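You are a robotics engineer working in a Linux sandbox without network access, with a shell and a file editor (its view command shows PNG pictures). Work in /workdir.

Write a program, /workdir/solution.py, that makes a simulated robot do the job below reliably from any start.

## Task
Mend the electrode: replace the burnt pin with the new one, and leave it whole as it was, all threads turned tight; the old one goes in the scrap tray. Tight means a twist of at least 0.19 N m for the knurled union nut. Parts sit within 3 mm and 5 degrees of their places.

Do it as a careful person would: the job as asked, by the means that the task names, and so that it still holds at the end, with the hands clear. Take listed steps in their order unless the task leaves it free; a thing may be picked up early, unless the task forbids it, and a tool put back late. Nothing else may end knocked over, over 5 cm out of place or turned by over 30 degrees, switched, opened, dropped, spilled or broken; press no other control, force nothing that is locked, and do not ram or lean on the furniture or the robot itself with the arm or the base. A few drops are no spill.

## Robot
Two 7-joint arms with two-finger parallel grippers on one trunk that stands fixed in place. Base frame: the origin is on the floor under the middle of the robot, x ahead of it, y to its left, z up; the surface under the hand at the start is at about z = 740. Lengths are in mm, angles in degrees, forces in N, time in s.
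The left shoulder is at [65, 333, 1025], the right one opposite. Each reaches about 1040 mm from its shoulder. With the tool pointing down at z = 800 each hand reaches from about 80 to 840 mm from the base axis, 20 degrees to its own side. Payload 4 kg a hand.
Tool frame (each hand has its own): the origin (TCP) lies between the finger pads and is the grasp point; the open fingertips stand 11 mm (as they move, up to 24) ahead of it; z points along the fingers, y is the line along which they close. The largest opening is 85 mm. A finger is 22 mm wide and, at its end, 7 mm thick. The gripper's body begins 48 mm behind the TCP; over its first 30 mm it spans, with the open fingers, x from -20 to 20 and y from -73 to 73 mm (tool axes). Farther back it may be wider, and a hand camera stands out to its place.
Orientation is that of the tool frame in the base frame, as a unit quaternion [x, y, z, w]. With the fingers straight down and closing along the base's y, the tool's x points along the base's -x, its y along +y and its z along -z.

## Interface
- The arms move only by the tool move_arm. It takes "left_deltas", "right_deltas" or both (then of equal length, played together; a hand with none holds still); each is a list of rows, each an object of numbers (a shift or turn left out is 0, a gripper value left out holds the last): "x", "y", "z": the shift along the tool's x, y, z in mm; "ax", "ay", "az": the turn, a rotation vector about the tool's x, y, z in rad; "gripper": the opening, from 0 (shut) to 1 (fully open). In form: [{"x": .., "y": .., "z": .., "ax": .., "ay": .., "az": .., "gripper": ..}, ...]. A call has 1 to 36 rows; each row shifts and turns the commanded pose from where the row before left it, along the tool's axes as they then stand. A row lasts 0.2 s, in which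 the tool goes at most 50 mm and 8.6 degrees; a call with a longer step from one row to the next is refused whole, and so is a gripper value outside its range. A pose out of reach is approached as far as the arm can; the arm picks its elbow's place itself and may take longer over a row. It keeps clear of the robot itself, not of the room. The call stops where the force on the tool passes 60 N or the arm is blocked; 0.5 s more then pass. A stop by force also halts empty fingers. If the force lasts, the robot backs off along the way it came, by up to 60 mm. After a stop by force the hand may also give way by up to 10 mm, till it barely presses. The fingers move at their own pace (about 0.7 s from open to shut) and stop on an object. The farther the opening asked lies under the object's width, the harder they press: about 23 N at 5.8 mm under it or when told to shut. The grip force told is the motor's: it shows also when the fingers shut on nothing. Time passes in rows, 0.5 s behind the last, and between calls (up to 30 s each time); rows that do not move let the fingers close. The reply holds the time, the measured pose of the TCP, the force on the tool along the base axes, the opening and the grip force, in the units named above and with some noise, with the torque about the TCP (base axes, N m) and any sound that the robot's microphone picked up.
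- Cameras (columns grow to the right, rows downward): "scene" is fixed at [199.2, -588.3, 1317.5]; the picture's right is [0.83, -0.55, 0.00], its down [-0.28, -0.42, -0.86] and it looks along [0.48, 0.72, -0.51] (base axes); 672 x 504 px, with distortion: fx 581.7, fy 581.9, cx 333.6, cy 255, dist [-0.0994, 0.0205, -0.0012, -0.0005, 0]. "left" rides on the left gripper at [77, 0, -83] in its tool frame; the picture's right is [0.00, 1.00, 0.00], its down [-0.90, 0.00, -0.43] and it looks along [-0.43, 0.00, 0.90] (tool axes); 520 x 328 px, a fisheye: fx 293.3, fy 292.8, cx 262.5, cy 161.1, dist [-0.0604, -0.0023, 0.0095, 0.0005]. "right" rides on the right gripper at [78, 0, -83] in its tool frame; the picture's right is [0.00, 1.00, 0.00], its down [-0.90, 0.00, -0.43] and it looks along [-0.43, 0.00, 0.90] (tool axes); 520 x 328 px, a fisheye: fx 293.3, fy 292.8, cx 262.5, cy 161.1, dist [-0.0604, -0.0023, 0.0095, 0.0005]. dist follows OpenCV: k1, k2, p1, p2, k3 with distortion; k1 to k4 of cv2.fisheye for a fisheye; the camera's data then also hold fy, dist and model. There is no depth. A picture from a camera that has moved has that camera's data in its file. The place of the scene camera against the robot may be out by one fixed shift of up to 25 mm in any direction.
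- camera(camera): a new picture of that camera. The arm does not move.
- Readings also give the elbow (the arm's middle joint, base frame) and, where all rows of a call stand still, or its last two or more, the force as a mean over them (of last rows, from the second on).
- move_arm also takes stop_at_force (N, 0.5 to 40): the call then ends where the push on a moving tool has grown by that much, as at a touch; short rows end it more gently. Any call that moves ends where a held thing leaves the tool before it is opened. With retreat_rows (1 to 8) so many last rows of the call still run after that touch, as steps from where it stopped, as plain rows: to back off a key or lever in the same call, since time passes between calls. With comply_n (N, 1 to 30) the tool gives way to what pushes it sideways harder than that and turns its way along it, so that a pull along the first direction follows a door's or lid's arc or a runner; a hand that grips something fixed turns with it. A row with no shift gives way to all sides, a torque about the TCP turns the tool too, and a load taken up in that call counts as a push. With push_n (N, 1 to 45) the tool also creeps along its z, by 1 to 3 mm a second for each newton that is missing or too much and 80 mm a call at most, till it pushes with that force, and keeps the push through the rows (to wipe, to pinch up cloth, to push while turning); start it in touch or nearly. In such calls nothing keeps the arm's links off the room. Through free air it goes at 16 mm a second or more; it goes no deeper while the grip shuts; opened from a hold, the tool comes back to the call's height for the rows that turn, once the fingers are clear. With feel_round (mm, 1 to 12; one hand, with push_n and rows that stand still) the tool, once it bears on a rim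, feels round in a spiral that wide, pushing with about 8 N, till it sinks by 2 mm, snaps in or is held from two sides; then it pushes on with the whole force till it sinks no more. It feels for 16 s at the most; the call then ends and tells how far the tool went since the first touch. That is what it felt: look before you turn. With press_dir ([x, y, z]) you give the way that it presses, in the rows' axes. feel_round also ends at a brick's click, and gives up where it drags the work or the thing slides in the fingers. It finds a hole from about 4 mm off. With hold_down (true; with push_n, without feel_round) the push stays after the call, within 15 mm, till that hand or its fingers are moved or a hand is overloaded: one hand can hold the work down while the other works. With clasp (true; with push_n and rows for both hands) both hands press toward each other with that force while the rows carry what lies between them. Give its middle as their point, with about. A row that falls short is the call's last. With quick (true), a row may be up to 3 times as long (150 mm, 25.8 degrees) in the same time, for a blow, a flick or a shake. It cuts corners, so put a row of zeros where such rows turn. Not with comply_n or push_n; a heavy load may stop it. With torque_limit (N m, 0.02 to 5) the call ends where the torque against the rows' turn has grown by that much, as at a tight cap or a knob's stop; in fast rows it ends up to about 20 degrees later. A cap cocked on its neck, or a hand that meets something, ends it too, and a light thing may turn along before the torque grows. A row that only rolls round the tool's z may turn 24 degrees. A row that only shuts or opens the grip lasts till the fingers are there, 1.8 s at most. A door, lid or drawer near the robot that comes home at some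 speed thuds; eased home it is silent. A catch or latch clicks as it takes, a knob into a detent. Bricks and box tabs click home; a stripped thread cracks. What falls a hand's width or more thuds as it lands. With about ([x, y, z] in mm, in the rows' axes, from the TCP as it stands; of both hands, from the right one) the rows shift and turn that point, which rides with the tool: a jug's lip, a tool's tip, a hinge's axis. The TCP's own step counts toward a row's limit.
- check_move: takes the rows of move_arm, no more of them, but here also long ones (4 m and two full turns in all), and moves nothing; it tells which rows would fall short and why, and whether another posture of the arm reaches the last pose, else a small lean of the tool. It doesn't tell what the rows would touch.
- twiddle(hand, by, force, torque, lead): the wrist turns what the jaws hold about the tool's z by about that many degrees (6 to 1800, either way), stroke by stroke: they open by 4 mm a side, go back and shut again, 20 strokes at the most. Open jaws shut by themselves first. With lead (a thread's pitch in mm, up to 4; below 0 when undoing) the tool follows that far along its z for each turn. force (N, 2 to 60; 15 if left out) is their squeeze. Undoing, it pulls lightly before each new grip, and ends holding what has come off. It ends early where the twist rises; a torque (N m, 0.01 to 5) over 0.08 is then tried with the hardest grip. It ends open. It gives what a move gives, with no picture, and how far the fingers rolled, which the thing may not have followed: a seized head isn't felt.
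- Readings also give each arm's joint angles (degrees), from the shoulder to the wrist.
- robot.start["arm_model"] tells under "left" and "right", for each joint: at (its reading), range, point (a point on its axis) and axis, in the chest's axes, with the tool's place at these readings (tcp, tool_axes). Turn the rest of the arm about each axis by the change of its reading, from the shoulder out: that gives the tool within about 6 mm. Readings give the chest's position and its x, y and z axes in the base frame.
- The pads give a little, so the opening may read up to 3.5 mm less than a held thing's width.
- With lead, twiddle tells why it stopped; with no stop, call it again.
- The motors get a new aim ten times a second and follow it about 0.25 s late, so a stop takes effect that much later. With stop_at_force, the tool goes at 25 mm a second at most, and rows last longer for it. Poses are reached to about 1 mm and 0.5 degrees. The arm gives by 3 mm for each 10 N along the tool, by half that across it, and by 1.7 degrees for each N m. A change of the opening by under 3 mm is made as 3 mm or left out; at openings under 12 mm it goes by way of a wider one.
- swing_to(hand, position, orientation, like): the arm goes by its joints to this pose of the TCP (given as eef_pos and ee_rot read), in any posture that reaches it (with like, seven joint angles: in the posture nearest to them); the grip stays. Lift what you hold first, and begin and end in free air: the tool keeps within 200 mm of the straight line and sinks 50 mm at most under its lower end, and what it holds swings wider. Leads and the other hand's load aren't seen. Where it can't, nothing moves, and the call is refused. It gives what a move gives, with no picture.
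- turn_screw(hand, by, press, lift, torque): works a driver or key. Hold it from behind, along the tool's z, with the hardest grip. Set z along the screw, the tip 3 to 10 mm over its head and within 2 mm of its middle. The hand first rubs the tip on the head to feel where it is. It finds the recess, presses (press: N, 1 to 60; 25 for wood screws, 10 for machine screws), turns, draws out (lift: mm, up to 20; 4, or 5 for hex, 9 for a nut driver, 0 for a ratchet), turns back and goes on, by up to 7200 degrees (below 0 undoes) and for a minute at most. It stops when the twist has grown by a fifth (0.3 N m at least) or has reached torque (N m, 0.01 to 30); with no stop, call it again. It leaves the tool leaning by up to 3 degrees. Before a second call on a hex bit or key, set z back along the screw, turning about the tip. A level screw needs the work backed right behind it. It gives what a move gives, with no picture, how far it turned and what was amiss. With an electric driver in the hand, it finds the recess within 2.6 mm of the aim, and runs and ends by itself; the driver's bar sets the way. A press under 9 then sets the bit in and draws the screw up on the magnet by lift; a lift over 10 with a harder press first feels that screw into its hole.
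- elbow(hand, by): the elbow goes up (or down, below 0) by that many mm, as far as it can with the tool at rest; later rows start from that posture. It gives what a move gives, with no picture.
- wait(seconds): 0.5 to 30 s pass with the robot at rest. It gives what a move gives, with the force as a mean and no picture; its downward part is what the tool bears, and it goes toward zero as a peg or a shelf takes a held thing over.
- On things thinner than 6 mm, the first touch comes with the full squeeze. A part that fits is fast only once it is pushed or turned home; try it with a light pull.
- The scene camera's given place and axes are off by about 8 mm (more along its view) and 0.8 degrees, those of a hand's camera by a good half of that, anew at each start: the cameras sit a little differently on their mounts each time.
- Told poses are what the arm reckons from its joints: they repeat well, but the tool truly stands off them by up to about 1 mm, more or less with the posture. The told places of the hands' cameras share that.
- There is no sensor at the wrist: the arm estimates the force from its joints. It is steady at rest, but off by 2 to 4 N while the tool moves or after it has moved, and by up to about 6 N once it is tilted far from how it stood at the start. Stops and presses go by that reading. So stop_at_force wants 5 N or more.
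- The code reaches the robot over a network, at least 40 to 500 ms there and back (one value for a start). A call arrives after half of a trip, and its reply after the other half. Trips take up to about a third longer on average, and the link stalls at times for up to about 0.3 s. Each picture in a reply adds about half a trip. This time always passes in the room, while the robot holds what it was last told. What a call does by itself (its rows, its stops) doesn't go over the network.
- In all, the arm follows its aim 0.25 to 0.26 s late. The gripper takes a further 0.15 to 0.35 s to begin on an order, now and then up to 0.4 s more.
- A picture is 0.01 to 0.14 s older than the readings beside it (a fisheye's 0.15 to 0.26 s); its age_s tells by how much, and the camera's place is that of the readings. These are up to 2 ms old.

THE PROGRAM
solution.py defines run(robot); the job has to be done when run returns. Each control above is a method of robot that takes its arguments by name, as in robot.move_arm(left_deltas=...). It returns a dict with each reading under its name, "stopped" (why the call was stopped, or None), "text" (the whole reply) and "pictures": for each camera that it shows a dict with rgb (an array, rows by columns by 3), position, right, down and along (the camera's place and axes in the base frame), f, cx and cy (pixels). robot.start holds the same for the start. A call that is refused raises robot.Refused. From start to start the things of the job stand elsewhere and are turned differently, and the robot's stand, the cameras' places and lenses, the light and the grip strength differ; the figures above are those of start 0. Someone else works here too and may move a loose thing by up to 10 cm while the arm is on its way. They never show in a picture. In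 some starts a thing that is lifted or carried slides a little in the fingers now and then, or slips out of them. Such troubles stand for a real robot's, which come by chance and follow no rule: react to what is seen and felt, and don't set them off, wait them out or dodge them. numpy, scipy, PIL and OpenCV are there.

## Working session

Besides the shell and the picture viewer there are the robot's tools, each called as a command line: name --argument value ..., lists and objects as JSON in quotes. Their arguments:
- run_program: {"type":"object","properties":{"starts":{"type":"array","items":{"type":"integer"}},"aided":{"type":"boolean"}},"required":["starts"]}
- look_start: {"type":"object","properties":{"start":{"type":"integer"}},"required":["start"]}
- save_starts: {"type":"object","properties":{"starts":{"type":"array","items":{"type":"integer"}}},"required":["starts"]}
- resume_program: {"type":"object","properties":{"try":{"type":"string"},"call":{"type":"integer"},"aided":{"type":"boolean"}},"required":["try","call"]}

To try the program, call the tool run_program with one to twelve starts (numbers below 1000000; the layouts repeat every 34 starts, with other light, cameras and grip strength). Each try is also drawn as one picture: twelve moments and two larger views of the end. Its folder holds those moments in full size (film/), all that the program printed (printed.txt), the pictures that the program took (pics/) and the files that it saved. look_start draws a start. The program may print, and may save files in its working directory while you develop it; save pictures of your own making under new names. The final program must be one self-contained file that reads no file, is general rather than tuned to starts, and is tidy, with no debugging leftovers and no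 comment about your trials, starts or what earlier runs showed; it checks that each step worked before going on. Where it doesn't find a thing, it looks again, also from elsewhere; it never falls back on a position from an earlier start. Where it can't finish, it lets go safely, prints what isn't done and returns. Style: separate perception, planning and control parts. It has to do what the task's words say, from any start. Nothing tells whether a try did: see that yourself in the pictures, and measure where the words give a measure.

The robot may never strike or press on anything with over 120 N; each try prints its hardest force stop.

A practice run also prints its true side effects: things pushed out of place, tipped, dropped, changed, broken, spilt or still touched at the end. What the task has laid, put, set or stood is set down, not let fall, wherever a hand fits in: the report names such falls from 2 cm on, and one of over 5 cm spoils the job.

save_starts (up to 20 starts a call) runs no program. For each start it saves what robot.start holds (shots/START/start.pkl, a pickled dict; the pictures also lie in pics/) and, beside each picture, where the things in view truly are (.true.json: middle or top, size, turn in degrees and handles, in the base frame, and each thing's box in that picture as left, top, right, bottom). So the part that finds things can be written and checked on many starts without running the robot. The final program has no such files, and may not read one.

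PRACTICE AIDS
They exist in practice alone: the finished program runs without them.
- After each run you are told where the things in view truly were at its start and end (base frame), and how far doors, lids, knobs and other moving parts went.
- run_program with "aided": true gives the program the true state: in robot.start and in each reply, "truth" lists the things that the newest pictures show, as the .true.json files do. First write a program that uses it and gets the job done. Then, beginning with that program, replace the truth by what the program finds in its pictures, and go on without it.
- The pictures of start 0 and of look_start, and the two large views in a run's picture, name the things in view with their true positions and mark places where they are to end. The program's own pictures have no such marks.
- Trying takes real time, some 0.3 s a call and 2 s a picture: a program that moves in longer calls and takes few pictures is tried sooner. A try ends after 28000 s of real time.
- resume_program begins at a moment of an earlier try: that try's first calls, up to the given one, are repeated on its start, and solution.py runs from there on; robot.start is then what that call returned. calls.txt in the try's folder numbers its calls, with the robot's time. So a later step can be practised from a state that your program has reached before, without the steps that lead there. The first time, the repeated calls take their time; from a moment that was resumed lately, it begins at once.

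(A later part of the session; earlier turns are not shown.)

View /workdir/pics/a.png

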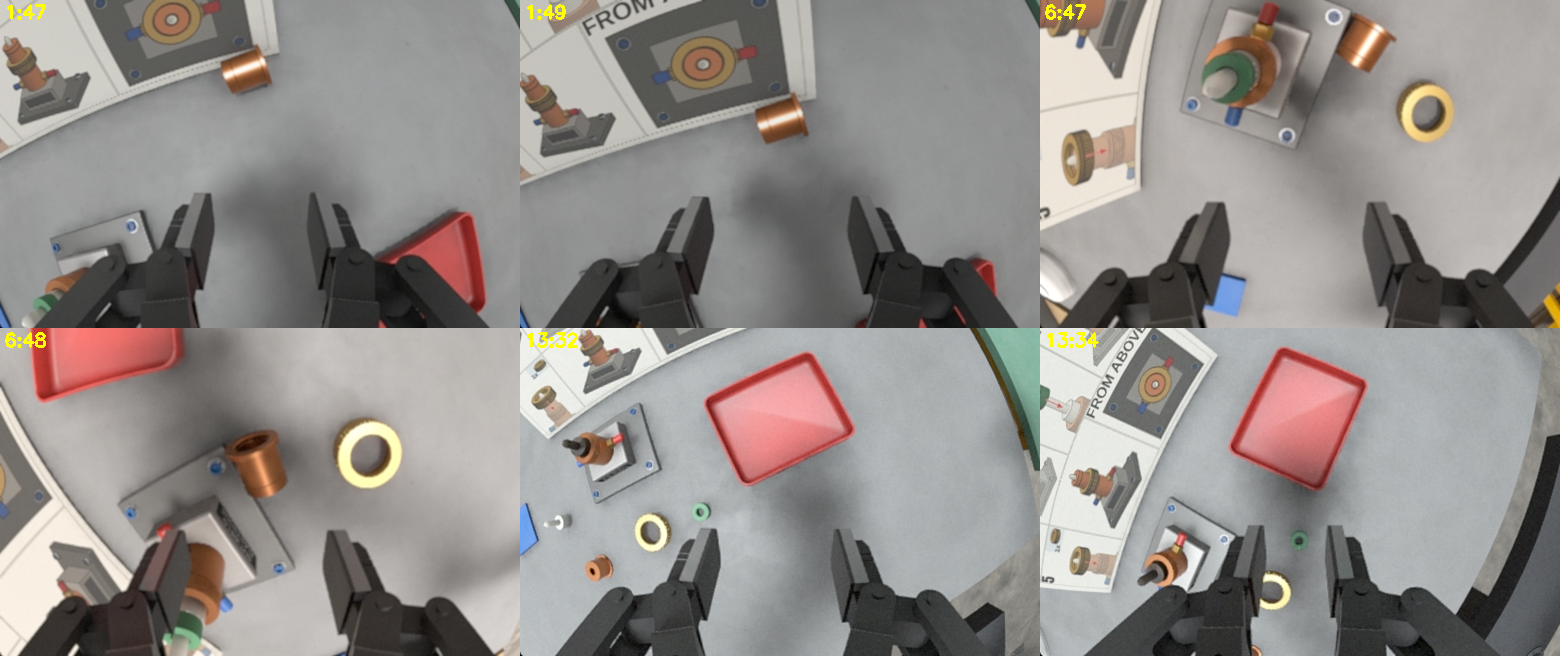

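```bash
cd /workdir/dev; wc -l s*.py; cat s1_geometry.py s4_planning.py
```

```text
  255 s1_geometry.py
  321 s2_perception.py
  158 s3_parts.py
  341 s4_planning.py
  143 s5_control.py
  399 s6_job.py
 1617 total
"""Mends a nut weld electrode: the burnt pin comes out and the new one goes in.

The file has five parts: geometry, perception, planning, control and the job itself.
Lengths are in mm and angles in degrees, in the base frame unless said otherwise.
"""
from collections import namedtuple
from itertools import chain

import cv2
import numpy as np
from scipy.spatial.transform import Rotation


class Trouble(Exception):
    """The job cannot go on; the message says why."""


class Mishap(Exception):
    """A step did not work out, and can be tried again after a fresh look."""


# =============================================================================
# Geometry: the parts and the hand
# =============================================================================

UP = np.array([0.0, 0.0, 1.0])
BENCH = 740.0
FINGER_WIDTH = 22.0


def unit(v):
    v = np.asarray(v, float)
    return v / (np.linalg.norm(v, axis=-1, keepdims=True) + 1e-12)


def rotation(degrees):
    """The matrix of a rotation vector given in degrees."""
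    return Rotation.from_rotvec(np.asarray(degrees, float), degrees=True).as_matrix()


def angle_between(a, b):
    return float(np.degrees(np.arccos(np.clip(unit(a) @ unit(b), -1, 1))))


def least_turn(a, b):
    """The smallest rotation that takes direction a to direction b."""
    return rotation(unit(np.cross(a, b)) * angle_between(a, b))


def wrapped(degrees):
    return (degrees + 180.0) % 360.0 - 180.0


def level(degrees):
    """The horizontal unit vector with this heading."""
    return np.array([np.cos(np.radians(degrees)), np.sin(np.radians(degrees)), 0.0])


def heading(v):
    return float(np.degrees(np.arctan2(v[1], v[0])))


def apart(a, b):
    """The distance between two places, seen from above."""
    return float(np.hypot(a[0] - b[0], a[1] - b[1]))


def at_height(place, z):
    return np.array([place[0], place[1], z], float)


class Pose(namedtuple("Pose", "position frame")):
    """A pose of a tool; the columns of frame are its axes."""

    @property
    def height(self):
        return self.position[2]

    @property
    def camera_side(self):
        return heading(np.cross(self.frame[:, 1], -UP))

    def raised(self, by):
        return Pose(self.position + by * UP, self.frame)


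def tool_frame(camera_side, lean=0.0):
    """Fingers down, the camera toward the heading camera_side. A lean above 0 lowers the camera."""
    x = level(camera_side)
    y = np.cross(-UP, x)
    return rotation(-lean * y) @ np.column_stack([x, y, -UP])


def fingertip(opening):
    """How far the fingertips stand ahead of the TCP: they swing forward as they shut."""
    return float(np.sqrt(57.0 ** 2 - (opening / 2 - 5.0) ** 2) - 32.2)


class Shape:
    """A turned part: its section as (radius, height), the rims that show as edges, and
    the flanks (radius, height, radius, height) that form its outline."""
    CELL = 0.2

    def __init__(self, section, rims, flanks):
        self.section, self.rims, self.flanks = np.array(section, float), rims, flanks
        self.radius, self.height = self.section.max(axis=0)
        grid = np.zeros((int(self.height / self.CELL) + 8, int(self.radius / self.CELL) + 8), np.uint8)
        cv2.fillPoly(grid, [np.round(self.section / self.CELL + [0, 3]).astype(np.int32)], 1)
        self.core = cv2.erode(grid, np.ones((3, 3), np.uint8)).astype(bool)


class Body(namedtuple("Body", "shape foot axis")):
    """A shape in space: the middle of its lower face, and its axis."""

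    @property
    def middle(self):
        return self.along(self.shape.height / 2)

    @property
    def tilt(self):
        return angle_between(self.axis, UP)

    @property
    def upright(self):
        return self.tilt < 40

    @property
    def inverted(self):
        return self.tilt > 140

    @property
    def heights(self):
        """Its lowest and its highest z."""
        r, z = self.shape.section.T
        centres, spread = self.foot[2] + z * self.axis[2], r * np.hypot(*self.axis[:2])
        return float((centres - spread).min()), float((centres + spread).max())

    def along(self, height):
        return self.foot + self.axis * height

    def moved(self, shift):
        return self._replace(foot=self.foot + shift)

    def turned(self, degrees, pivot):
        turn = rotation(degrees)
        return Body(self.shape, pivot + turn @ (self.foot - pivot), turn @ self.axis)

    def into(self, pose):
        """This body in the frame of the pose."""
        return Body(self.shape, (self.foot - pose.position) @ pose.frame, self.axis @ pose.frame)

    def out_of(self, pose):
        """This body, given in the frame of the pose, in the base frame."""
        return Body(self.shape, pose.position + pose.frame @ self.foot, pose.frame @ self.axis)

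    def contains(self, points):
        offset = points - self.foot
        z = offset @ self.axis
        r = np.sqrt(np.maximum((offset * offset).sum(-1) - z * z, 0))
        core = self.shape.core
        row = np.clip(np.round(z / Shape.CELL + 3), 0, core.shape[0] - 1).astype(int)
        col = np.clip(np.round(r / Shape.CELL), 0, core.shape[1] - 1).astype(int)
        return core[row, col]

    def surface(self, marks, eye):
        """Points for marks (radius, height, radians round the axis from the side facing eye)."""
        side = unit(np.cross(self.axis, eye - self.foot))
        front = np.cross(side, self.axis)
        r, z, phi = marks.T[:, :, None]
        return self.foot + z * self.axis + r * (np.cos(phi) * front + np.sin(phi) * side)

    def edge_marks(self, eye, spacing):
        """Marks on the rims and on the outline seen from eye, and for each a neighbour along its edge."""
        marks, steps = [], []
        for r, z in self.shape.rims:
            count = max(4, int(2 * np.pi * r / spacing))
            marks += [(r, z, phi) for phi in np.linspace(-np.pi, np.pi, count, endpoint=False)]
            steps += [(0, 0, 0.01)] * count
        rise = (eye - self.foot) @ self.axis
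        reach = np.linalg.norm(np.cross(eye - self.foot, self.axis)) + 1e-6
        for r0, z0, r1, z1 in self.shape.flanks:
            slope = (r1 - r0) / (z1 - z0)
            cosine = (r0 + slope * (rise - z0)) / reach
            if abs(cosine) < 0.95:
                count = max(1, int((z1 - z0) * reach / np.hypot(reach, rise) / spacing))
                for z in z0 + (np.arange(count) + 0.5) * (z1 - z0) / count:
                    marks += [(r0 + slope * (z - z0), z, s * np.arccos(cosine)) for s in (-1, 1)]
                    steps += [(0.1 * slope, 0.1, 0)] * 2
        return np.array(marks), np.array(marks) + steps


class Box(namedtuple("Box", "middle heading size")):
    """A box that stands on the bench, with its length along heading."""

    @property
    def top(self):
        return BENCH + self.size[2]

    def inset(self, points):
        """How far inside its outline the points lie, seen from above."""
        offset = points - self.middle
        return np.minimum(*(self.size[k] / 2 - abs(offset @ level(self.heading + 90 * k)) for k in (0, 1)))

    def grid(self, spacing):
        """Points that cover it, seen from above, each in the middle of a cell of about this size."""
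        steps = [np.linspace(spacing - side, side - spacing, int(side / spacing) + 1) / 2 for side in self.size[:2]]
        return np.array([self.middle + a * level(self.heading) + b * level(self.heading + 90)
                         for a in steps[0] for b in steps[1]])


HOLDER = Shape([(0, 0), (19.4, 0), (19.4, 48), (12.5, 48), (12.5, 34), (0, 34)],
               [(19.6, 48), (12.5, 48), (19.4, 0)], [(19.4, 1, 19.4, 36)])
HOLDER_SEAT = 42.0
PIN = Shape([(0, 0), (12, 0), (12, 26), (5, 26), (5, 54), (3.8, 60), (1.5, 64), (0, 64)],
            [(12, 0), (12, 26), (1.5, 64)], [(12, 0, 12, 26), (5, 27, 5, 54), (5, 54, 3.8, 60)])

# seat: height of its foot over the bench in the electrode; width: where it is gripped;
# hold: height of the fingertips over its foot when it is gripped upright.
Part = namedtuple("Part", "name shape colour seat width hold")
OLD_PIN = Part("burnt pin", PIN, "dark", 76.0, 10.0, 29.0)
NEW_PIN = Part("new pin", PIN, "white", 76.0, 10.0, 29.0)
SLEEVE = Part("sleeve", Shape([(5.7, 0), (12, 0), (12, 14), (5.7, 14)],
                              [(12, 0), (5.7, 0), (12, 14), (5.7, 14)], [(12, 0, 12, 14)]),
              "green", 102.0, 24.0, 3.0)
HEAD = Part("copper head",
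            Shape([(12.6, 0), (19.3, 0), (19.3, 4.4), (16, 4.4), (15.8, 36), (6.2, 36), (6.2, 27), (12.6, 27)],
                  [(19.3, 0), (12.6, 0), (19.2, 4.4), (15.8, 36), (6.2, 36)], [(16, 5, 16, 35)]),
            "copper", 90.0, 32.0, 10.0)
NUT = Part("union nut", Shape([(20.3, 0), (25.8, 0), (25.8, 18), (17.1, 18), (17.1, 13), (20.3, 13)],
                              [(25.8, 0), (20.3, 0), (25.8, 18), (17.1, 18)], [(26, 2, 26, 16)]),
           "brass", 82.0, 52.0, 3.5)
PITCH = 1.5
THREAD = 6.0
TRAY_SIZE = (160.0, 130.0, 30.0)
TRAY_FLOOR = 4.0
PLATE_SIZE = (130.0, 110.0, 10.0)
BLOCK_SIZE = (66.0, 60.0, 42.0)
FITTINGS_SIZE = (90.0, 12.0, 58.0)


def slack(part):
    """How far the part can slide down between the pads and still be held."""
    return min(part.shape.height - part.hold, 24.0)


def seated(part, site):
    """The part in its place in the electrode, whose axis meets the bench at site."""
    return Body(part.shape, site + part.seat * UP, UP)


def electrode(site, stack):
    """The bodies of the holder and of the parts on it."""
    return [Body(HOLDER, site + HOLDER_SEAT * UP, UP)] + [seated(part, site) for part in stack]


# =============================================================================
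# Planning
# =============================================================================

WRIST = 310.0
UPPER_ARM, FOREARM = 421.0, 314.0
ARM_SPAN = (290.0, 726.0)
WRIST_ROLL = 160.0
TRAVEL_MARGIN = 10.0
HOVER_GAP = 14.0
BACKDROP_SLOPE, BACKDROP_HEIGHT = 2.2, 275.0
LEANS = (0, -12, -24, -36, 12, 24)
FLIP_LEANS = (-55, -45)

# What the planner knows of an arm: roll is its last joint, roll_sense that joint's change per degree of yaw.
ArmState = namedtuple("ArmState", "side shoulder pose roll roll_sense")
# A way to do a step: go to hover, from where the hand works down to low.
Option = namedtuple("Option", "cost hover low")
# Where a part is to rest (under its middle), its tilt there, and the height at which it is brought there.
Target = namedtuple("Target", "place tilt above")
# One carry: the hand that does it, the grips it may use, and the places where it may end, the best first.
Carry = namedtuple("Carry", "side grips targets")


class World:
    """What is known of the bench: the electrode, the parts on it and the loose ones."""

    def __init__(self):
        self.map = BenchMap()
        self.site = None
        self.back_edge = None
        self.fixture = []
        self.tray = None
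        self.stack = {}
        self.loose = {}

    def place_electrode(self, site, turn, parts):
        self.site, self.stack = site, {part: seated(part, site) for part in parts}
        self.fixture = [Box(at_height(site, BENCH), turn, size) for size in (PLATE_SIZE, BLOCK_SIZE, FITTINGS_SIZE)]

    def forget(self, part):
        self.stack.pop(part, None)
        self.loose.pop(part, None)

    def fixed_bodies(self, without=None):
        """The holder and the parts on it."""
        return electrode(self.site, []) + [body for part, body in self.stack.items() if part is not without]

    def bodies(self, without=None):
        return self.fixed_bodies(without) + [body for part, body in self.loose.items() if part is not without]

    def top(self, without=None):
        """The height of the electrode's highest point."""
        return max(body.heights[1] for body in self.fixed_bodies(without))

    def can_rest(self, body):
        """Whether a loose body can be there: before the leaflet and the wall, and not inside the block."""
        x, y = body.middle[:2]
        columns, block = abs(self.map.points[0, :, 1] - y) < 8, self.fixture[1]
        ends = np.array([body.foot, body.middle, body.along(body.shape.height)])
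        return bool(columns.any() and 300 < x < self.back_edge[columns].max() + 25
                    and not ((block.inset(ends) > 2) & (ends[:, 2] < block.top - 8)).any())

    def posts(self, bodies):
        """The bodies and the furnishings as upright posts: x, y, radius and top."""
        posts = [(*point[:2], 5, box.top) for box in self.fixture for point in box.grid(8.0)]
        for body in bodies:
            corners = body.shape.section
            for radius, height in np.vstack([corners, (corners + np.roll(corners, 1, axis=0)) / 2]):
                centre = body.along(height)
                posts.append((*centre[:2], radius, centre[2] + radius * np.hypot(*body.axis[:2])))
        floor = self.tray.grid(7.0)
        posts += [(*point[:2], 5, self.tray.top) for point in floor[self.tray.inset(floor) < 4]]
        for y, front in zip(self.map.points[0, ::3, 1], self.back_edge[::3]):
            posts += [(front + depth, y, 9, BENCH + min(25 + BACKDROP_SLOPE * depth, BACKDROP_HEIGHT))
                      for depth in range(5, 200, 15) if np.hypot(front + depth, y) < 1150]
        return np.array(posts, float)

    def travel_posts(self):
        return np.empty((0, 4)) if self.site is None else self.posts(self.bodies())

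    def work_posts(self, part, pose):
        """What the hand has to keep off while it grips the part or sets it down at this pose."""
        if part is None:
            return self.travel_posts()
        if apart(pose.position + fingertip(part.width) * pose.frame[:, 2], self.site) > 20:
            return self.posts(self.bodies(part))
        return self.posts([body for other, body in self.loose.items() if other is not part])

    def room_at(self, places, without=None):
        """How far these places are from anything that stands on the bench."""
        cells = np.round((places[:, :2] - self.map.points[0, 0, :2]) / self.map.CELL).astype(int)
        room = self.map.room()[cells[:, 0], cells[:, 1]]
        for part, body in self.loose.items():
            if part is not without:
                room = np.minimum(room, np.linalg.norm(places[:, :2] - body.middle[:2], axis=1) - body.shape.radius)
        return np.minimum(room, np.linalg.norm(places - self.tray.middle, axis=1) - 100)

    def parking_targets(self, arm, part, tilt):
        """Bare places on the bench that the arm reaches straight from above, the best first."""
        places = self.map.points[::4, ::4].reshape(-1, 3)
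        room = self.room_at(places, part)
        from_site = np.linalg.norm(places[:, :2] - self.site[:2], axis=1)
        from_shoulder = np.linalg.norm(places[:, :2] - arm.shoulder[:2], axis=1)
        cost = from_site - 1.5 * np.minimum(room, 95) + 2 * np.maximum(places[:, 0] - self.site[0] + 30, 0)
        usable = (room > 50) & (from_site > 130) & (from_site < 330) & (from_shoulder > 420) & (from_shoulder < 680)
        targets = []
        for place in places[usable][np.argsort(cost[usable])]:
            if len(targets) < 8 and all(apart(place, target.place) >= 55 for target in targets):
                targets.append(Target(place, tilt, BENCH + PIN.height + 8))
        return targets


def hand_balls(opening):
    """Balls (x, y, z, radius in the tool frame) that fill the hand and its camera."""
    half, tip = opening / 2, fingertip(opening)
    balls = [(0, 0, -100, 45), (0, 0, -150, 48), (0, 0, -210, 48), (0, 0, -270, 48), (0, 0, -320, 52),
             (80, 0, -88, 29), (68, 0, -165, 42), (-48, 0, -108, 24)]
    for side in (-1, 1):
        balls += [(x, side * (half + 3.5), tip - 4, 4) for x in (-7, 0, 7)]
        balls += [(x, side * (half + 6), tip - back, 7) for x in (-5, 5) for back in (15, 27)]
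        balls += [(0, side * (half + 14), tip - 45, 18), (0, side * (half / 2 + 32), -60, 22)]
    return np.array(balls, float)


def carried_balls(part, held, pose):
    """Small balls (in the tool frame) on the rims of the held body, where it is and where it may slide to."""
    marks = np.array([(r, z, phi) for r, z in held.shape.rims for phi in np.arange(12) * np.pi / 6])
    points = held.surface(marks, np.array([300.0, 900.0, 0.0]))
    points = np.vstack([points, points - slack(part) * UP @ pose.frame])
    return np.column_stack([points, np.ones(len(points))])


def clearance(poses, balls, posts):
    """The least gap between the balls, at any of the poses, and the posts."""
    least = np.inf
    for pose in poses:
        centres = pose.position + balls[:, :3] @ pose.frame.T
        near = posts[np.linalg.norm(posts[:, :2] - pose.position[:2], axis=1) < 330]
        sideways = np.linalg.norm(centres[:, None, :2] - near[:, :2], axis=-1) - near[:, 2]
        gaps = np.hypot(np.maximum(sideways, 0), np.maximum(centres[:, 2:] - near[:, 3], 0)) - balls[:, 3:]
        least = min(least, gaps.min(initial=np.inf))
    return float(least)


def headroom(poses, balls):
    """The least gap between the balls, at any of the poses, and the bench."""
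    return min(float((pose.height + balls[:, :3] @ pose.frame[2] - balls[:, 3]).min()) for pose in poses) - BENCH


def wrist_of(pose):
    return pose.position - WRIST * pose.frame[:, 2]


def in_reach(arm, pose):
    """Whether the wrist is within the arm's span, and bent neither too far nor through its straight position."""
    span = wrist_of(pose) - arm.shoulder
    distance = np.linalg.norm(span)
    if not ARM_SPAN[0] < distance < ARM_SPAN[1]:
        return False
    dip = np.degrees(np.arccos((distance ** 2 + FOREARM ** 2 - UPPER_ARM ** 2) / (2 * distance * FOREARM)))
    forearm = rotation(dip * unit(np.cross(UP, span))) @ unit(span)
    return 22 < angle_between(forearm, pose.frame[:, 2]) < 112


def yaw_to(arm, goal):
    """The turn about the vertical to goal that keeps the last joint in its range, and where it leaves that joint."""
    yaw = heading(goal.frame[:, 1]) - heading(arm.pose.frame[:, 1])
    swing = wrapped(heading(wrist_of(goal) - arm.shoulder) - heading(wrist_of(arm.pose) - arm.shoulder))
    roll = wrapped(arm.roll + arm.roll_sense * (yaw - swing))
    return (roll - arm.roll) * arm.roll_sense + swing, roll


def steps_between(start, goal, yaw=None, step=35.0):
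    """Poses, one for each row, on the straight way to goal, turning by yaw about the vertical."""
    if yaw is None:
        yaw = wrapped(heading(goal.frame[:, 1]) - heading(start.frame[:, 1]))
    rest = Rotation.from_matrix(rotation(-yaw * UP) @ goal.frame @ start.frame.T).as_rotvec(degrees=True)
    shift = goal.position - start.position
    count = int(max(np.linalg.norm(shift) / step, (abs(yaw) + np.linalg.norm(rest)) / 8.0)) + 1
    return [Pose(start.position + s * shift, rotation(s * yaw * UP) @ rotation(s * rest) @ start.frame)
            for s in np.arange(1, count + 1) / count]


def route(arm, goal, balls, posts):
    """Poses that lead to goal clear of the posts and the bench, straight or over them, or None."""
    yaw, start = yaw_to(arm, goal)[0], arm.pose

    def room(poses):
        return min(clearance(poses, balls, posts), headroom(poses, balls))

    margin = min(TRAVEL_MARGIN, room([start, goal]) - 0.5)
    ways = [[(start, goal, yaw)]]
    for height in max(start.height, goal.height) + np.arange(0, 200, 20):
        up, over = (pose.raised(height - pose.height) for pose in (start, goal))
        ways.append([(start, up, 0.0), (up, over, yaw), (over, goal, 0.0)])
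    for legs in ways:
        fine = [pose for leg in legs for pose in steps_between(*leg, step=12.0)]
        if all(in_reach(arm, pose) for pose in fine[2::2]) and room(fine) >= margin:
            return [pose for leg in legs for pose in steps_between(*leg)]
    return None


def workable(world, arm, options, opening, part=None):
    """Those options that the arm reaches with room for its hand, the best first."""
    rated, balls = [], hand_balls(opening)
    travel_posts, work_posts = world.travel_posts(), world.work_posts(part, options[0].low)
    for option in options:
        roll = abs(yaw_to(arm, option.hover)[1])
        if roll < WRIST_ROLL and in_reach(arm, option.hover) and in_reach(arm, option.low):
            room = clearance(steps_between(option.hover, option.low, step=20.0), balls, work_posts)
            if min(room, clearance([option.hover], balls, travel_posts) - 3, headroom([option.low], balls)) > 1:
                turn = abs(yaw_to(arm, option.hover)[0])
                rated.append(option._replace(cost=option.cost + (roll / 90) ** 2 + turn / 180 + max(25 - room, 0) / 5))
    return sorted(rated, key=lambda option: option.cost)


def resting_pose(arm):
    """A pose high up on the arm's own side."""
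    out = np.array([380.0, 0.5 * arm.shoulder[1], 20.0])
    return Pose(arm.shoulder + out, tool_frame(heading(out)))


def camera_sides(arm, place):
    """Headings for the camera's side of the hand, all round."""
    return heading(place - arm.shoulder) + np.arange(0, 360, 20)


def look_options(arm, place, distance, leans, unlike=()):
    """Poses with place this far ahead of the TCP; those cost least whose camera is far from the eyes in unlike."""
    options = []
    for lean in leans:
        for side in camera_sides(arm, place):
            frame = tool_frame(side, lean)
            pose = Pose(place - distance * frame[:, 2], frame)
            eye = pose.position + frame @ [77.0, 0.0, -83.0]
            novelty = min([angle_between(eye - place, other - place) for other in unlike] + [35.0])
            options.append(Option(1.5 * leans.index(lean) + (35 - novelty) / 4, pose, pose))
    return options


def grip_width(part, body):
    """How wide the part is where it is gripped: upside down, its widest rim is uppermost."""
    return 2 * part.shape.radius if body.inverted else part.width


def open_width(part, body):
    """How far the fingers open to go round the part."""
    return min(max(grip_width(part, body), 2 * part.shape.radius - 8) + 18, 85)


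def grip_pose(part, body, frame):
    """The pose with this frame in which the pads cover the body's axis and keep off what it rests on."""
    corner = FINGER_WIDTH / 2 * abs(frame[2, 0])
    if body.upright or body.inverted:
        height = part.hold + corner if body.upright else min(12.0, part.shape.height - 3.5 - corner)
        tips = body.along(height) - 15 * frame[2, 2] * at_height(frame[:, 2], 0)
    else:
        tips = body.along(part.hold + FINGER_WIDTH / 2 * abs(frame[:, 0] @ body.axis))
        tips = at_height(tips, max(tips[2] - 8, body.heights[0] + 2.5 + corner))
    return Pose(tips - fingertip(grip_width(part, body)) * frame[:, 2], frame)


def grip_options(world, arm, part, body, lean):
    """Grips with this lean, each with a hover pose that has the fingers over the part and would lift it clear."""
    if body.upright or body.inverted:
        sides = camera_sides(arm, body.foot)
    else:
        sides = [heading(-body.axis)] + ([] if lean in FLIP_LEANS else [heading(body.axis)])
    around = world.top(part) if apart(body.middle, world.site) < 45 else body.heights[0] + 15
    lift = around + slack(part) + 6 - body.heights[0]
    options = []
    for side in sides:
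        low = grip_pose(part, body, tool_frame(side, lean))
        tips = low.height + fingertip(0) * low.frame[2, 2] - FINGER_WIDTH / 2 * abs(low.frame[2, 0])
        options.append(Option(0.0, low.raised(max(max(around, body.heights[1]) + HOVER_GAP - tips, lift)), low))
    return options


def pinched(body, pose):
    """The body in the tool frame once the pads have shut on it and so centred it."""
    local = body.into(pose)
    return Body(body.shape, local.foot * [1, 0, 1], unit(local.axis * [1, 0, 1]))


def lean_when_upright(held):
    """The lean of the tool at which the held body stands upright."""
    return float(np.degrees(np.arctan2(-held.axis[0], -held.axis[2])))


def rest_option(held, target, side):
    """Setting the held body down at the target, with the camera toward side."""
    leans = wrapped(lean_when_upright(held) + np.array([-target.tilt, target.tilt]))
    frame = tool_frame(side, min(leans, key=abs))
    body = held.out_of(Pose(np.zeros(3), frame))
    low = Pose(target.place - at_height(body.middle, body.heights[0]), frame)
    return Option(0.0, low.raised(target.above - target.place[2]), low)


def rest_options(arm, held, target):
    """Ways to set the held body down; one that is laid down is best left pointing at the shoulder."""
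    options = [rest_option(held, target, side) for side in camera_sides(arm, target.place)]
    if not target.tilt:
        return options
    inward = at_height(arm.shoulder - target.place, 0)
    return [o._replace(cost=angle_between(o.low.frame @ held.axis, inward) / 20) for o in options]


def find_carry(world, arms, part, body, leans, targets):
    """The most upright way in which one of the arms takes the body to one of the targets, or None."""
    opening = open_width(part, body)
    for lean in leans:
        for arm in arms:
            grips = workable(world, arm, grip_options(world, arm, part, body, lean), opening, part)
            if grips:
                held = pinched(body, grips[0].low)
                good = [t for t in targets if workable(world, arm, rest_options(arm, held, t), opening, part)]
                if good:
                    return Carry(arm.side, grips, good)
    return None


def plan_carry(world, arms, part, body, target):
    """The next carry of a part: to target if one hand can do that, else to a handier place on the bench.

    arms come in their order of preference; without a target the part is put aside."""
    if target is not None and not body.inverted and body.upright == (target.tilt == 0):
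        carry = find_carry(world, arms, part, body, LEANS[:1] if part is NUT else LEANS, [target])
        if carry:
            return carry
    if body.upright:
        ways = [(LEANS, 0)]
    elif body.inverted:
        ways = [(FLIP_LEANS, 90), (LEANS, 180)]
    else:
        ways = [(FLIP_LEANS, 0), (LEANS, 90)]
    for leans, tilt in ways:
        carry = find_carry(world, arms, part, body, leans, world.parking_targets(arms[0], part, tilt))
        if carry:
            return carry
    raise Mishap(f"no hand can take the {part.name} from where it is")
```

```bash
cd /workdir/dev; cat s5_control.py
```

```text
# =============================================================================
# Control
# =============================================================================

MAX_ROWS = 36
STILL = {"x": 0.0}
FULL_OPENING = 85.0


class Arm:
    """One arm with its hand and camera. aim is the commanded pose, from which rows count."""

    def __init__(self, robot, side):
        self.robot, self.side = robot, side
        self.mount = NO_MOUNT_ERROR
        self.part = self.held = self.gripped = None
        self.resting = False
        model, start = robot.start["arm_model"][side], robot.start
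        self.shoulder = np.array(start["chest position"]) + np.array(model["point"][1]) @ np.array(start["chest axes"])
        self.turn_sense = np.sign(model["axis"][0][2])
        self.roll_sense = -np.sign(np.array(model["axis"][6]) @ np.array(model["tool_axes"][2]))
        self._read(start)
        self.aim = self.pose
        self.first_picture = Picture(start["pictures"][side], self.mount, self.pose, self.opening)

    def _read(self, reply):
        def reading(name):
            return reply[f"{self.side}_{name}"]

        self.pose = Pose(np.array(reading("eef_pos"), float), Rotation.from_quat(reading("ee_rot")).as_matrix())
        self.twist = float(np.array(reading("wrist_torque")) @ -self.pose.frame[:, 2])
        self.opening = reading("grip_width")
        self.roll = reading("joint angles")[6]

    @property
    def state(self):
        return ArmState(self.side, self.shoulder, self.aim, self.roll, self.roll_sense)

    @property
    def wound(self):
        """How far the upright hand is rolled about its z from having its camera turned away from the shoulder."""
        return wrapped(heading(self.aim.position - self.shoulder) - heading(self.aim.frame[:, 0]))

    def _rows(self, poses):
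        rows = []
        for before, after in zip([self.aim] + poses, poses):
            shift = (after.position - before.position) @ before.frame
            turn = Rotation.from_matrix(before.frame.T @ after.frame).as_rotvec()
            rows.append({key: round(float(value), 6)
                         for key, value in zip(("x", "y", "z", "ax", "ay", "az"), [*shift, *turn])})
        return rows

    def _move(self, rows, aim=None, **options):
        """Plays the rows, which lead to aim, and tells why they were stopped, if they were."""
        reply = self.robot.move_arm(**{f"{self.side}_deltas": rows}, **options)
        self._read(reply)
        self.aim = self.pose if reply["stopped"] or "push_n" in options else aim or self.aim
        if self.held is not None and (self.opening < self.gripped - 5 or "left the tool" in str(reply["stopped"])):
            name, self.part, self.held = self.part.name, None, None
            raise Mishap(f"the {name} slipped out of the fingers")
        return reply["stopped"]

    def can_follow(self, poses):
        stride = 1 + len(poses) // MAX_ROWS
        rows = self._rows(poses[::-stride][::-1])
        return "every row is in reach" in self.robot.check_move(**{f"{self.side}_deltas": rows})

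    def follow(self, poses, **options):
        """Goes through the poses, one for each row, and tells whether it came to their end."""
        for first in range(0, len(poses), MAX_ROWS - 1):
            chunk = poses[first:first + MAX_ROWS - 1]
            if self._move(self._rows(chunk) + [STILL], chunk[-1], **options):
                return False
        return True

    def _arrive(self, ran):
        miss = self.pose.position - self.aim.position
        turn = Rotation.from_matrix(self.pose.frame @ self.aim.frame.T).as_rotvec(degrees=True)
        if not ran or np.linalg.norm(miss) > 4 or np.linalg.norm(turn) > 3:
            self.aim = self.pose
            raise Mishap(f"the {self.side} arm did not get where it was sent")
        self.aim = Pose(self.aim.position + 0.4 * miss, rotation(0.4 * turn) @ self.aim.frame)

    def travel(self, poses):
        """Goes through free air, and makes sure that it has arrived."""
        self.resting = False
        self._arrive(self.follow(poses))

    def swing(self, pose):
        """Goes by the joints to a pose in the open, and into the plain posture with the elbow up."""
        plain = [self.turn_sense * heading(pose.position - self.shoulder), 20, 0, 90, 0, 70, 0]
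        reply = self.robot.swing_to(hand=self.side, position=pose.position.tolist(), like=[float(a) for a in plain],
                                    orientation=Rotation.from_matrix(pose.frame).as_quat().tolist())
        self._read(reply)
        self.aim = pose
        self._arrive(not reply["stopped"])

    def creep(self, height, force=6.0):
        """Goes slowly up or down till the TCP is at this height, and tells whether it got there without a touch."""
        rise = height - self.aim.height
        return self.follow(steps_between(self.aim, self.aim.raised(rise), step=5.0 if rise > 0 else 3.0),
                           stop_at_force=force)

    def feel_in(self):
        """Presses down lightly and feels round for the hole."""
        self._move([STILL] * 3, push_n=8.0, feel_round=4.0, press_dir=[float(c) for c in -UP @ self.aim.frame])

    def roll_by(self, degrees, step=20.0, sink=0.0, **options):
        """Rolls the hand while it sinks by so much, and tells whether it went all the way."""
        count = int(abs(degrees) / step) + 1
        poses = [Pose(self.aim.position - share * sink * UP, self.aim.frame @ rotation([0, 0, share * degrees]))
                 for share in np.arange(1, count + 1) / count]
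        return self.follow(poses, **options)

    def wring(self, idle, least, ample):
        """Rolls on degree by degree, while the twist grows past least and till it is ample, and returns the greatest.

        The arm's reading is idle without a twist, and ripples with the angle, so five steps are averaged."""
        twists, greatest = [], 0.0
        while len(twists) < (40 if greatest > least else 12) and greatest < ample:
            self.roll_by(1.0)
            twists.append(self.twist - idle)
            greatest = max(greatest, sum(twists[-5:]) / 5, twists[-1] - 0.2)
        return greatest

    def open_to(self, opening):
        self.part = self.held = None
        if abs(opening - self.opening) > 3:
            self._move([{"gripper": opening / FULL_OPENING}])

    def shut(self, width):
        """Shuts the fingers and tells whether they hold something of this width."""
        self._move([{"gripper": 0.0}])
        return -4.0 < self.opening - width < 2.5

    def take(self, part, body):
        """Notes that the shut fingers hold the part, which was seen as this body."""
        self.part, self.held, self.gripped = part, pinched(body, self.pose), self.opening

    def look(self):
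        return Picture(self.robot.camera(camera=self.side)["pictures"][self.side], self.mount, self.pose, self.opening)
```

```bash
cd /workdir/dev; cat s6_job.py
```

```text
# =============================================================================
# The job
# =============================================================================

ATTEMPTS = 12
SEATED = 2.5
STROKE = 240.0
TIGHT = 0.19
AMPLE = 2 * TIGHT


class Job:
    def __init__(self, robot):
        self.robot = robot
        self.arms = [Arm(robot, "left"), Arm(robot, "right")]
        self.world = World()
        self.last_place = {}
        self.tight = False

    # ---- Getting about

    def reach(self, arm, options, part=None):
        """Takes the arm to the hover pose of the best option that it can work, and returns that option."""
        balls, posts = hand_balls(arm.opening), self.world.travel_posts()
        if arm.held is not None:
            balls = np.vstack([balls, carried_balls(arm.part, arm.held, arm.pose)])
        for option in workable(self.world, arm.state, options, arm.opening, part)[:8]:
            poses = route(arm.state, option.hover, balls, posts)
            if poses and arm.can_follow(poses + [option.low]):
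                arm.travel(poses)
                return option
        raise Mishap(f"the {arm.side} arm found no free way")

    def rest(self, arm):
        """Takes the arm up and out to its side."""
        if not arm.resting:
            pose = resting_pose(arm.state)
            poses = route(arm.state, pose, hand_balls(arm.opening), self.world.travel_posts())
            if poses and arm.can_follow(poses):
                arm.travel(poses)
            else:
                arm.creep(max(arm.aim.height, BENCH + 240), force=15)
            arm.swing(pose)
            arm.resting = True

    def use(self, side):
        """The arm on this side, with the other one out of its way."""
        self.rest(next(arm for arm in self.arms if arm.side != side))
        return next(arm for arm in self.arms if arm.side == side)

    def view(self, place, distance, leans=(0, -15, -30, -42), unlike=(), arms=None):
        """A picture of the place from the first arm that can take one."""
        for arm in arms or self.arms:
            options = look_options(arm.state, place, distance, leans, unlike)
            if workable(self.world, arm.state, options, arm.opening):
                self.reach(self.use(arm.side), options)
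                return arm.look()
        raise Mishap("no hand can look there")

    def tour(self, near):
        """Pictures of the bench from high up, beginning near a place."""
        places = [np.array([x, y, BENCH]) for x in (450, 720) for y in (-480, -160, 160, 480)]
        for leans in ((-25, -35, 0), (0, -15, -35)):
            for place in [at_height(near, BENCH)] + sorted(places, key=lambda place: apart(place, near)):
                try:
                    yield self.view(place, 300, leans)
                except Mishap:
                    continue

    # ---- Finding things

    def survey(self):
        """Maps the bench, finds the electrode, the tray and the new pin, and trues both cameras."""
        world, whole = self.world, [OLD_PIN, SLEEVE, HEAD, NUT]
        pictures = [arm.first_picture for arm in self.arms]
        for arm in self.arms:
            arm.swing(resting_pose(arm.state))
        for arm in self.arms:
            self.reach(arm, look_options(arm.state, np.array([740, 0.65 * arm.shoulder[1], BENCH + 40]), 340, (-25,)))
            pictures.append(arm.look())
        more = self.tour(np.array([600.0, 0.0, BENCH]))

        def first(find, name):
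            for picture in chain(pictures[::-1], more):
                if picture not in pictures:
                    pictures.append(picture)
                found = find(picture)
                if found is not None:
                    return found
            raise Trouble(f"the {name} is nowhere to be seen")

        site = first(lambda picture: find_electrode(picture, whole), "electrode")
        world.tray = first(find_tray, "scrap tray")
        for picture in pictures:
            world.map.add(picture)
        world.back_edge = world.map.back_edge(site[0] + 70)
        world.place_electrode(site, find_fittings(pictures, site), whole)
        self.arms.sort(key=lambda arm: apart(arm.shoulder, site))
        for arm in self.arms[::-1]:
            self.true_camera(arm, whole)
        self.last_place = {part: world.site for part in whole}
        sightings = [s for picture in pictures for s in find_part(picture, NEW_PIN, world.bodies(), world.can_rest)]
        self.last_place[NEW_PIN] = max(sightings, key=merit_of).body.middle if sightings else world.site
        self.locate(NEW_PIN)
        return True

    def true_camera(self, arm, whole):
        """Finds how the arm's camera sits on its mount, and exactly where the electrode is."""
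        world, pictures = self.world, []
        for distance in (150, 90, 130, 80, 110, 160):
            eyes = [picture.camera.eye for picture in pictures]
            pictures.append(self.view(world.site + 105 * UP, distance, unlike=eyes, arms=[arm]))
            if len(pictures) >= 4:
                mount, site, support = calibrate(pictures, world.site, whole)
                if support > LIKELY:
                    arm.mount = mount
                    world.place_electrode(site, find_fittings(pictures, site), whole)
                    return
        raise Mishap(f"the {arm.side} camera's pictures of the electrode do not agree")

    def locate(self, part):
        """Finds the part, and returns its body."""
        for body in filter(None, self.search(part)):
            self.last_place[part] = body.middle
            return body
        raise Trouble(f"the {part.name} is nowhere to be seen")

    def search(self, part):
        """Looks for the part where it was last, then all over; gives its body or None for each look."""
        world, near = self.world, self.last_place[part]
        if apart(near, world.site) < 60:
            yield self.spot_on_electrode(part)
        yield self.spot_on_bench(part, near)
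        tried = []
        for picture in self.tour(near):
            for _, body in find_part(picture, part, world.bodies(part), world.can_rest)[:3]:
                if sum(apart(body.middle, place) < 30 for place in tried) < 2:
                    tried.append(body.middle)
                    yield self.spot_on_bench(part, body.middle)
        yield self.spot_on_electrode(part)

    def spot_on_electrode(self, part):
        """The part's body if a slanting look shows it on the electrode, or None."""
        world, seat = self.world, seated(part, self.world.site)
        picture = self.view(seat.middle, 100, (24, 12, 0, -15, -30), arms=self.arms[:1])
        merit, body = find_on_electrode(picture, part, seat, world.fixed_bodies(part))
        if merit < LIKELY:
            return None
        rise = body.foot[2] - seat.foot[2]
        world.forget(part)
        world.stack[part] = seat if rise < SEATED else seat.moved(rise * UP)
        return world.stack[part]

    def spot_on_bench(self, part, near):
        """The part's body from two close pictures that agree on it, or None."""
        world, others = self.world, self.world.bodies(part)
        try:
            first = self.view(at_height(near, BENCH + 20), 150)
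            for _, guess in find_part(first, part, others, world.can_rest)[:2]:
                second = self.view(guess.middle, 120, unlike=[first.camera.eye])
                merit, body = confirm_loose([first, second], part, guess, others)
                if merit > LIKELY and world.can_rest(body):
                    world.forget(part)
                    world.loose[part] = body
                    return body
        except Mishap as mishap:
            print(f"Looking elsewhere, because {mishap}.")
        return None

    def spot_tray(self):
        for tray in filter(None, map(find_tray, self.tour(self.world.tray.middle))):
            self.world.tray = tray
            return
        raise Trouble("the scrap tray is nowhere to be seen")

    # ---- Handling parts

    def pick(self, arm, part, body, grips):
        """Grips the part and lifts it clear."""
        world = self.world
        arm.open_to(open_width(part, body))
        option = self.reach(arm, grips, part)
        if part in world.loose:
            picture, others = arm.look(), world.bodies(part)
            body = refine_loose([picture], body, others, search=4)
            if likeness(picture, part, body, others) < LIKELY:
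                raise Mishap(f"the {part.name} is no longer where it was")
        low = grip_pose(part, body, option.low.frame)
        arm.travel(steps_between(arm.aim, low.raised(option.hover.height - low.height)))
        arm.creep(low.height)
        if arm.pose.height - low.height > SEATED or not arm.shut(grip_width(part, body)):
            raise Mishap(f"the fingers missed the {part.name}")
        screwed_on = part is NUT and part in world.stack
        world.forget(part)
        if screwed_on:
            self.undo_nut(arm, body, option.hover.height)
        else:
            arm.take(part, body)
            if not arm.creep(option.hover.height, force=12):
                raise Mishap(f"the {part.name} does not come away")

    def put(self, arm, part, targets):
        """Sets the held part down at the first of the targets that takes it, else on a bare spot."""
        world = self.world
        for target in targets[:4] + world.parking_targets(arm.state, part, targets[0].tilt)[:6]:
            options = rest_options(arm.state, arm.held, target)
            if not workable(world, arm.state, options, arm.opening, part):
                continue
            option = self.reach(arm, options, part)
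            on_electrode = apart(target.place, world.site) < 5
            if (self.insert if on_electrode else self.set_down)(arm, part, target, option):
                body = arm.held.out_of(option.low)
                self.last_place[part] = body.middle
                if on_electrode and part is NUT:
                    self.do_up_nut(arm, option.low.height)
                arm.open_to(open_width(part, body))
                arm.travel(steps_between(arm.aim, arm.aim.raised(max(body.heights[1] + 38 - arm.aim.height, 30))))
                (world.stack if on_electrode else world.loose)[part] = body
                return
        raise Mishap(f"there is no place to set the {part.name} down")

    def lower(self, arm, height):
        """Lowers the held part till it touches, and tells whether it is down; it may have slid in the fingers."""
        arm.creep(height - 1.5)
        short = arm.pose.height - height
        return short < SEATED or short - slide_in_hand(arm.look(), arm.part, arm.held) < SEATED

    def set_down(self, arm, part, target, option):
        """Lowers the held part onto the bench or into the tray, if the place is still free."""
        picture, body = arm.look(), arm.held.out_of(arm.pose)
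        colour = "red" if self.world.tray.inset(target.place) > 0 else None
        hanging = [body.moved(-drop * UP) for drop in np.linspace(0, slack(part), 3)]
        if not spot_is_free(picture, target.place, part.shape.radius + 18, colour, hanging):
            return False
        for _ in range(3):
            arm.creep(option.low.height - 1.5)
            if arm.pose.height - option.low.height < slack(part):
                return True
        arm.creep(option.hover.height, force=15)
        return False

    def insert(self, arm, part, target, option):
        """Lowers the held part onto the electrode, feeling for its way where it catches."""
        picture = arm.look()
        slide = slide_in_hand(picture, part, arm.held)
        if abs(slide) < SEATED:
            arm.held = centred_in_hand(picture, arm.held)
        shift = electrode_shift(picture, self.world.fixed_bodies(), [arm.held.out_of(arm.pose).moved(-slide * UP)])
        option = rest_option(arm.held, target._replace(place=target.place + shift), option.low.camera_side)
        arm.travel(steps_between(arm.aim, option.hover))
        if self.lower(arm, option.low.height):
            return True
        arm.feel_in()
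        if self.lower(arm, option.low.height):
            return True
        arm.creep(option.hover.height, force=15)
        return False

    def free_hand(self, arm):
        """Lets go of whatever the hand has, once that rests on something, and lifts the hand clear."""
        if arm.held is not None:
            drop = arm.held.out_of(arm.aim).heights[0] - BENCH
            arm.part = arm.held = None
            arm.creep(arm.aim.height - drop, force=8)
        arm.open_to(min(arm.opening + 18, FULL_OPENING))
        arm.creep(max(arm.aim.height, BENCH + 190), force=15)

    # ---- The nut

    def regrip_nut(self, arm, sense, height):
        """Lets go of the nut, winds the hand back for a stroke in this sense, and grips again at this height."""
        arm.open_to(NUT.width + 14)
        arm.roll_by(-sense * STROKE / 2 - arm.wound, 24)
        if abs(arm.aim.height - height) > 1:
            arm.creep(height)
        if not arm.shut(NUT.width):
            raise Mishap("the fingers missed the nut")

    def undo_nut(self, arm, body, clear):
        """Unscrews the gripped nut, stroke by stroke, till a light pull lifts it to the height clear."""
        self.tight = False
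        to_go = seated(NUT, self.world.site).foot[2] + THREAD - body.foot[2]
        free = body.moved(max(to_go, 0) * UP)
        while to_go > -4 * PITCH:
            stroke = STROKE / 2 + arm.wound
            lead = stroke / 360 * PITCH
            arm.roll_by(-stroke, sink=-np.clip(to_go, 0, lead))
            to_go -= lead
            height = arm.aim.height
            if to_go < -PITCH / 2:
                arm.take(NUT, free)
                if arm.creep(clear):
                    return
                arm.creep(height, force=15)
            self.regrip_nut(arm, -1, height)
        raise Mishap("the nut does not come off")

    def do_up_nut(self, arm, start):
        """Screws the nut down from the hand's height start, slowly where its seat is near, till it is tight.

        The pads slip over the nut's corners, so a twist that is only just enough is tried again with new grips."""
        idle, borne, to_go = [arm.twist], [], THREAD
        while to_go > -3 * PITCH and len(borne) < 4 and max(borne, default=0) < AMPLE:
            if to_go < THREAD:
                self.regrip_nut(arm, 1, start - THREAD + max(to_go, 0))
                idle.append(arm.twist)
            before = arm.wound
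            stroke = STROKE / 2 - before
            pace, limit = (15, 0.45) if to_go > PITCH else (6, 0.3)
            if not arm.roll_by(stroke, pace, np.clip(to_go, 0, stroke / 360 * PITCH), torque_limit=limit):
                twist = arm.wring(np.mean(idle), TIGHT / 2, AMPLE)
                borne += [twist] if twist > 1.4 * TIGHT else []
            to_go -= max(arm.wound - before, 30) / 360 * PITCH
        self.tight = bool(borne)

    # ---- The steps: each call looks, does one carry if that is needed, and tells whether the step was done before

    def carry(self, part, body, target):
        carry = plan_carry(self.world, [arm.state for arm in self.arms], part, body, target)
        arm = self.use(carry.side)
        try:
            self.pick(arm, part, body, carry.grips)
            self.put(arm, part, carry.targets)
        except (Mishap, self.robot.Refused):
            if part not in self.world.stack and part not in self.world.loose:
                self.last_place[part] = arm.pose.position
            self.free_hand(arm)
            raise

    def put_aside(self, part):
        body = self.locate(part)
        done = apart(body.middle, self.world.site) > 90
        if not done:
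            self.carry(part, body, None)
        return done

    def scrap(self, part):
        self.spot_tray()
        body, tray = self.locate(part), self.world.tray
        done = tray.inset(body.middle) > 5 and body.heights[0] < BENCH + 12
        if not done:
            self.carry(part, body, Target(tray.middle + TRAY_FLOOR * UP, 0 if body.upright else 90,
                                          tray.top + slack(part) + 6))
        return done

    def mount(self, part):
        body, seat = self.locate(part), seated(part, self.world.site)
        done = np.linalg.norm(body.foot - seat.foot) < SEATED and body.tilt < 4 and (self.tight or part is not NUT)
        if not done:
            self.carry(part, body, Target(seat.foot + (THREAD if part is NUT else 0) * UP, 0,
                                          self.world.top(part) + slack(part) + 6))
        return done

    def steps(self):
        return [("find the parts", self.survey),
                ("take off the union nut", lambda: self.put_aside(NUT)),
                ("take off the copper head", lambda: self.put_aside(HEAD)),
                ("take off the sleeve", lambda: self.put_aside(SLEEVE)),
                ("put the burnt pin in the scrap tray", lambda: self.scrap(OLD_PIN)),
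                ("set the new pin in the holder", lambda: self.mount(NEW_PIN)),
                ("put the sleeve back", lambda: self.mount(SLEEVE)),
                ("put the copper head back", lambda: self.mount(HEAD)),
                ("do the union nut up tight", lambda: self.mount(NUT)),
                ("see that the burnt pin is still in the tray", lambda: self.scrap(OLD_PIN))]

    def persist(self, step):
        """Repeats the step till it finds itself done."""
        for attempt in range(ATTEMPTS):
            try:
                if step():
                    return
            except (Mishap, self.robot.Refused) as mishap:
                print(f"Trying again, because {mishap}.")
                if attempt % 2:
                    self.withdraw()
        raise Trouble("a step does not work out")

    def withdraw(self):
        """Takes both hands, empty, away from the work."""
        for arm in sorted(self.arms, key=lambda arm: arm.aim.height):
            try:
                if not arm.resting:
                    self.free_hand(arm)
                    self.rest(arm)
            except (Mishap, self.robot.Refused) as mishap:
                print(f"The {arm.side} hand is not back at rest, because {mishap}.")


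def run(robot):
    job = Job(robot)
    to_do = job.steps()
    try:
        while to_do:
            job.persist(to_do[0][1])
            del to_do[0]
    except Trouble as trouble:
        print(f"Stopped, because {trouble}. Not done: {'; '.join(name for name, _ in to_do)}.")
    finally:
        job.withdraw()
```

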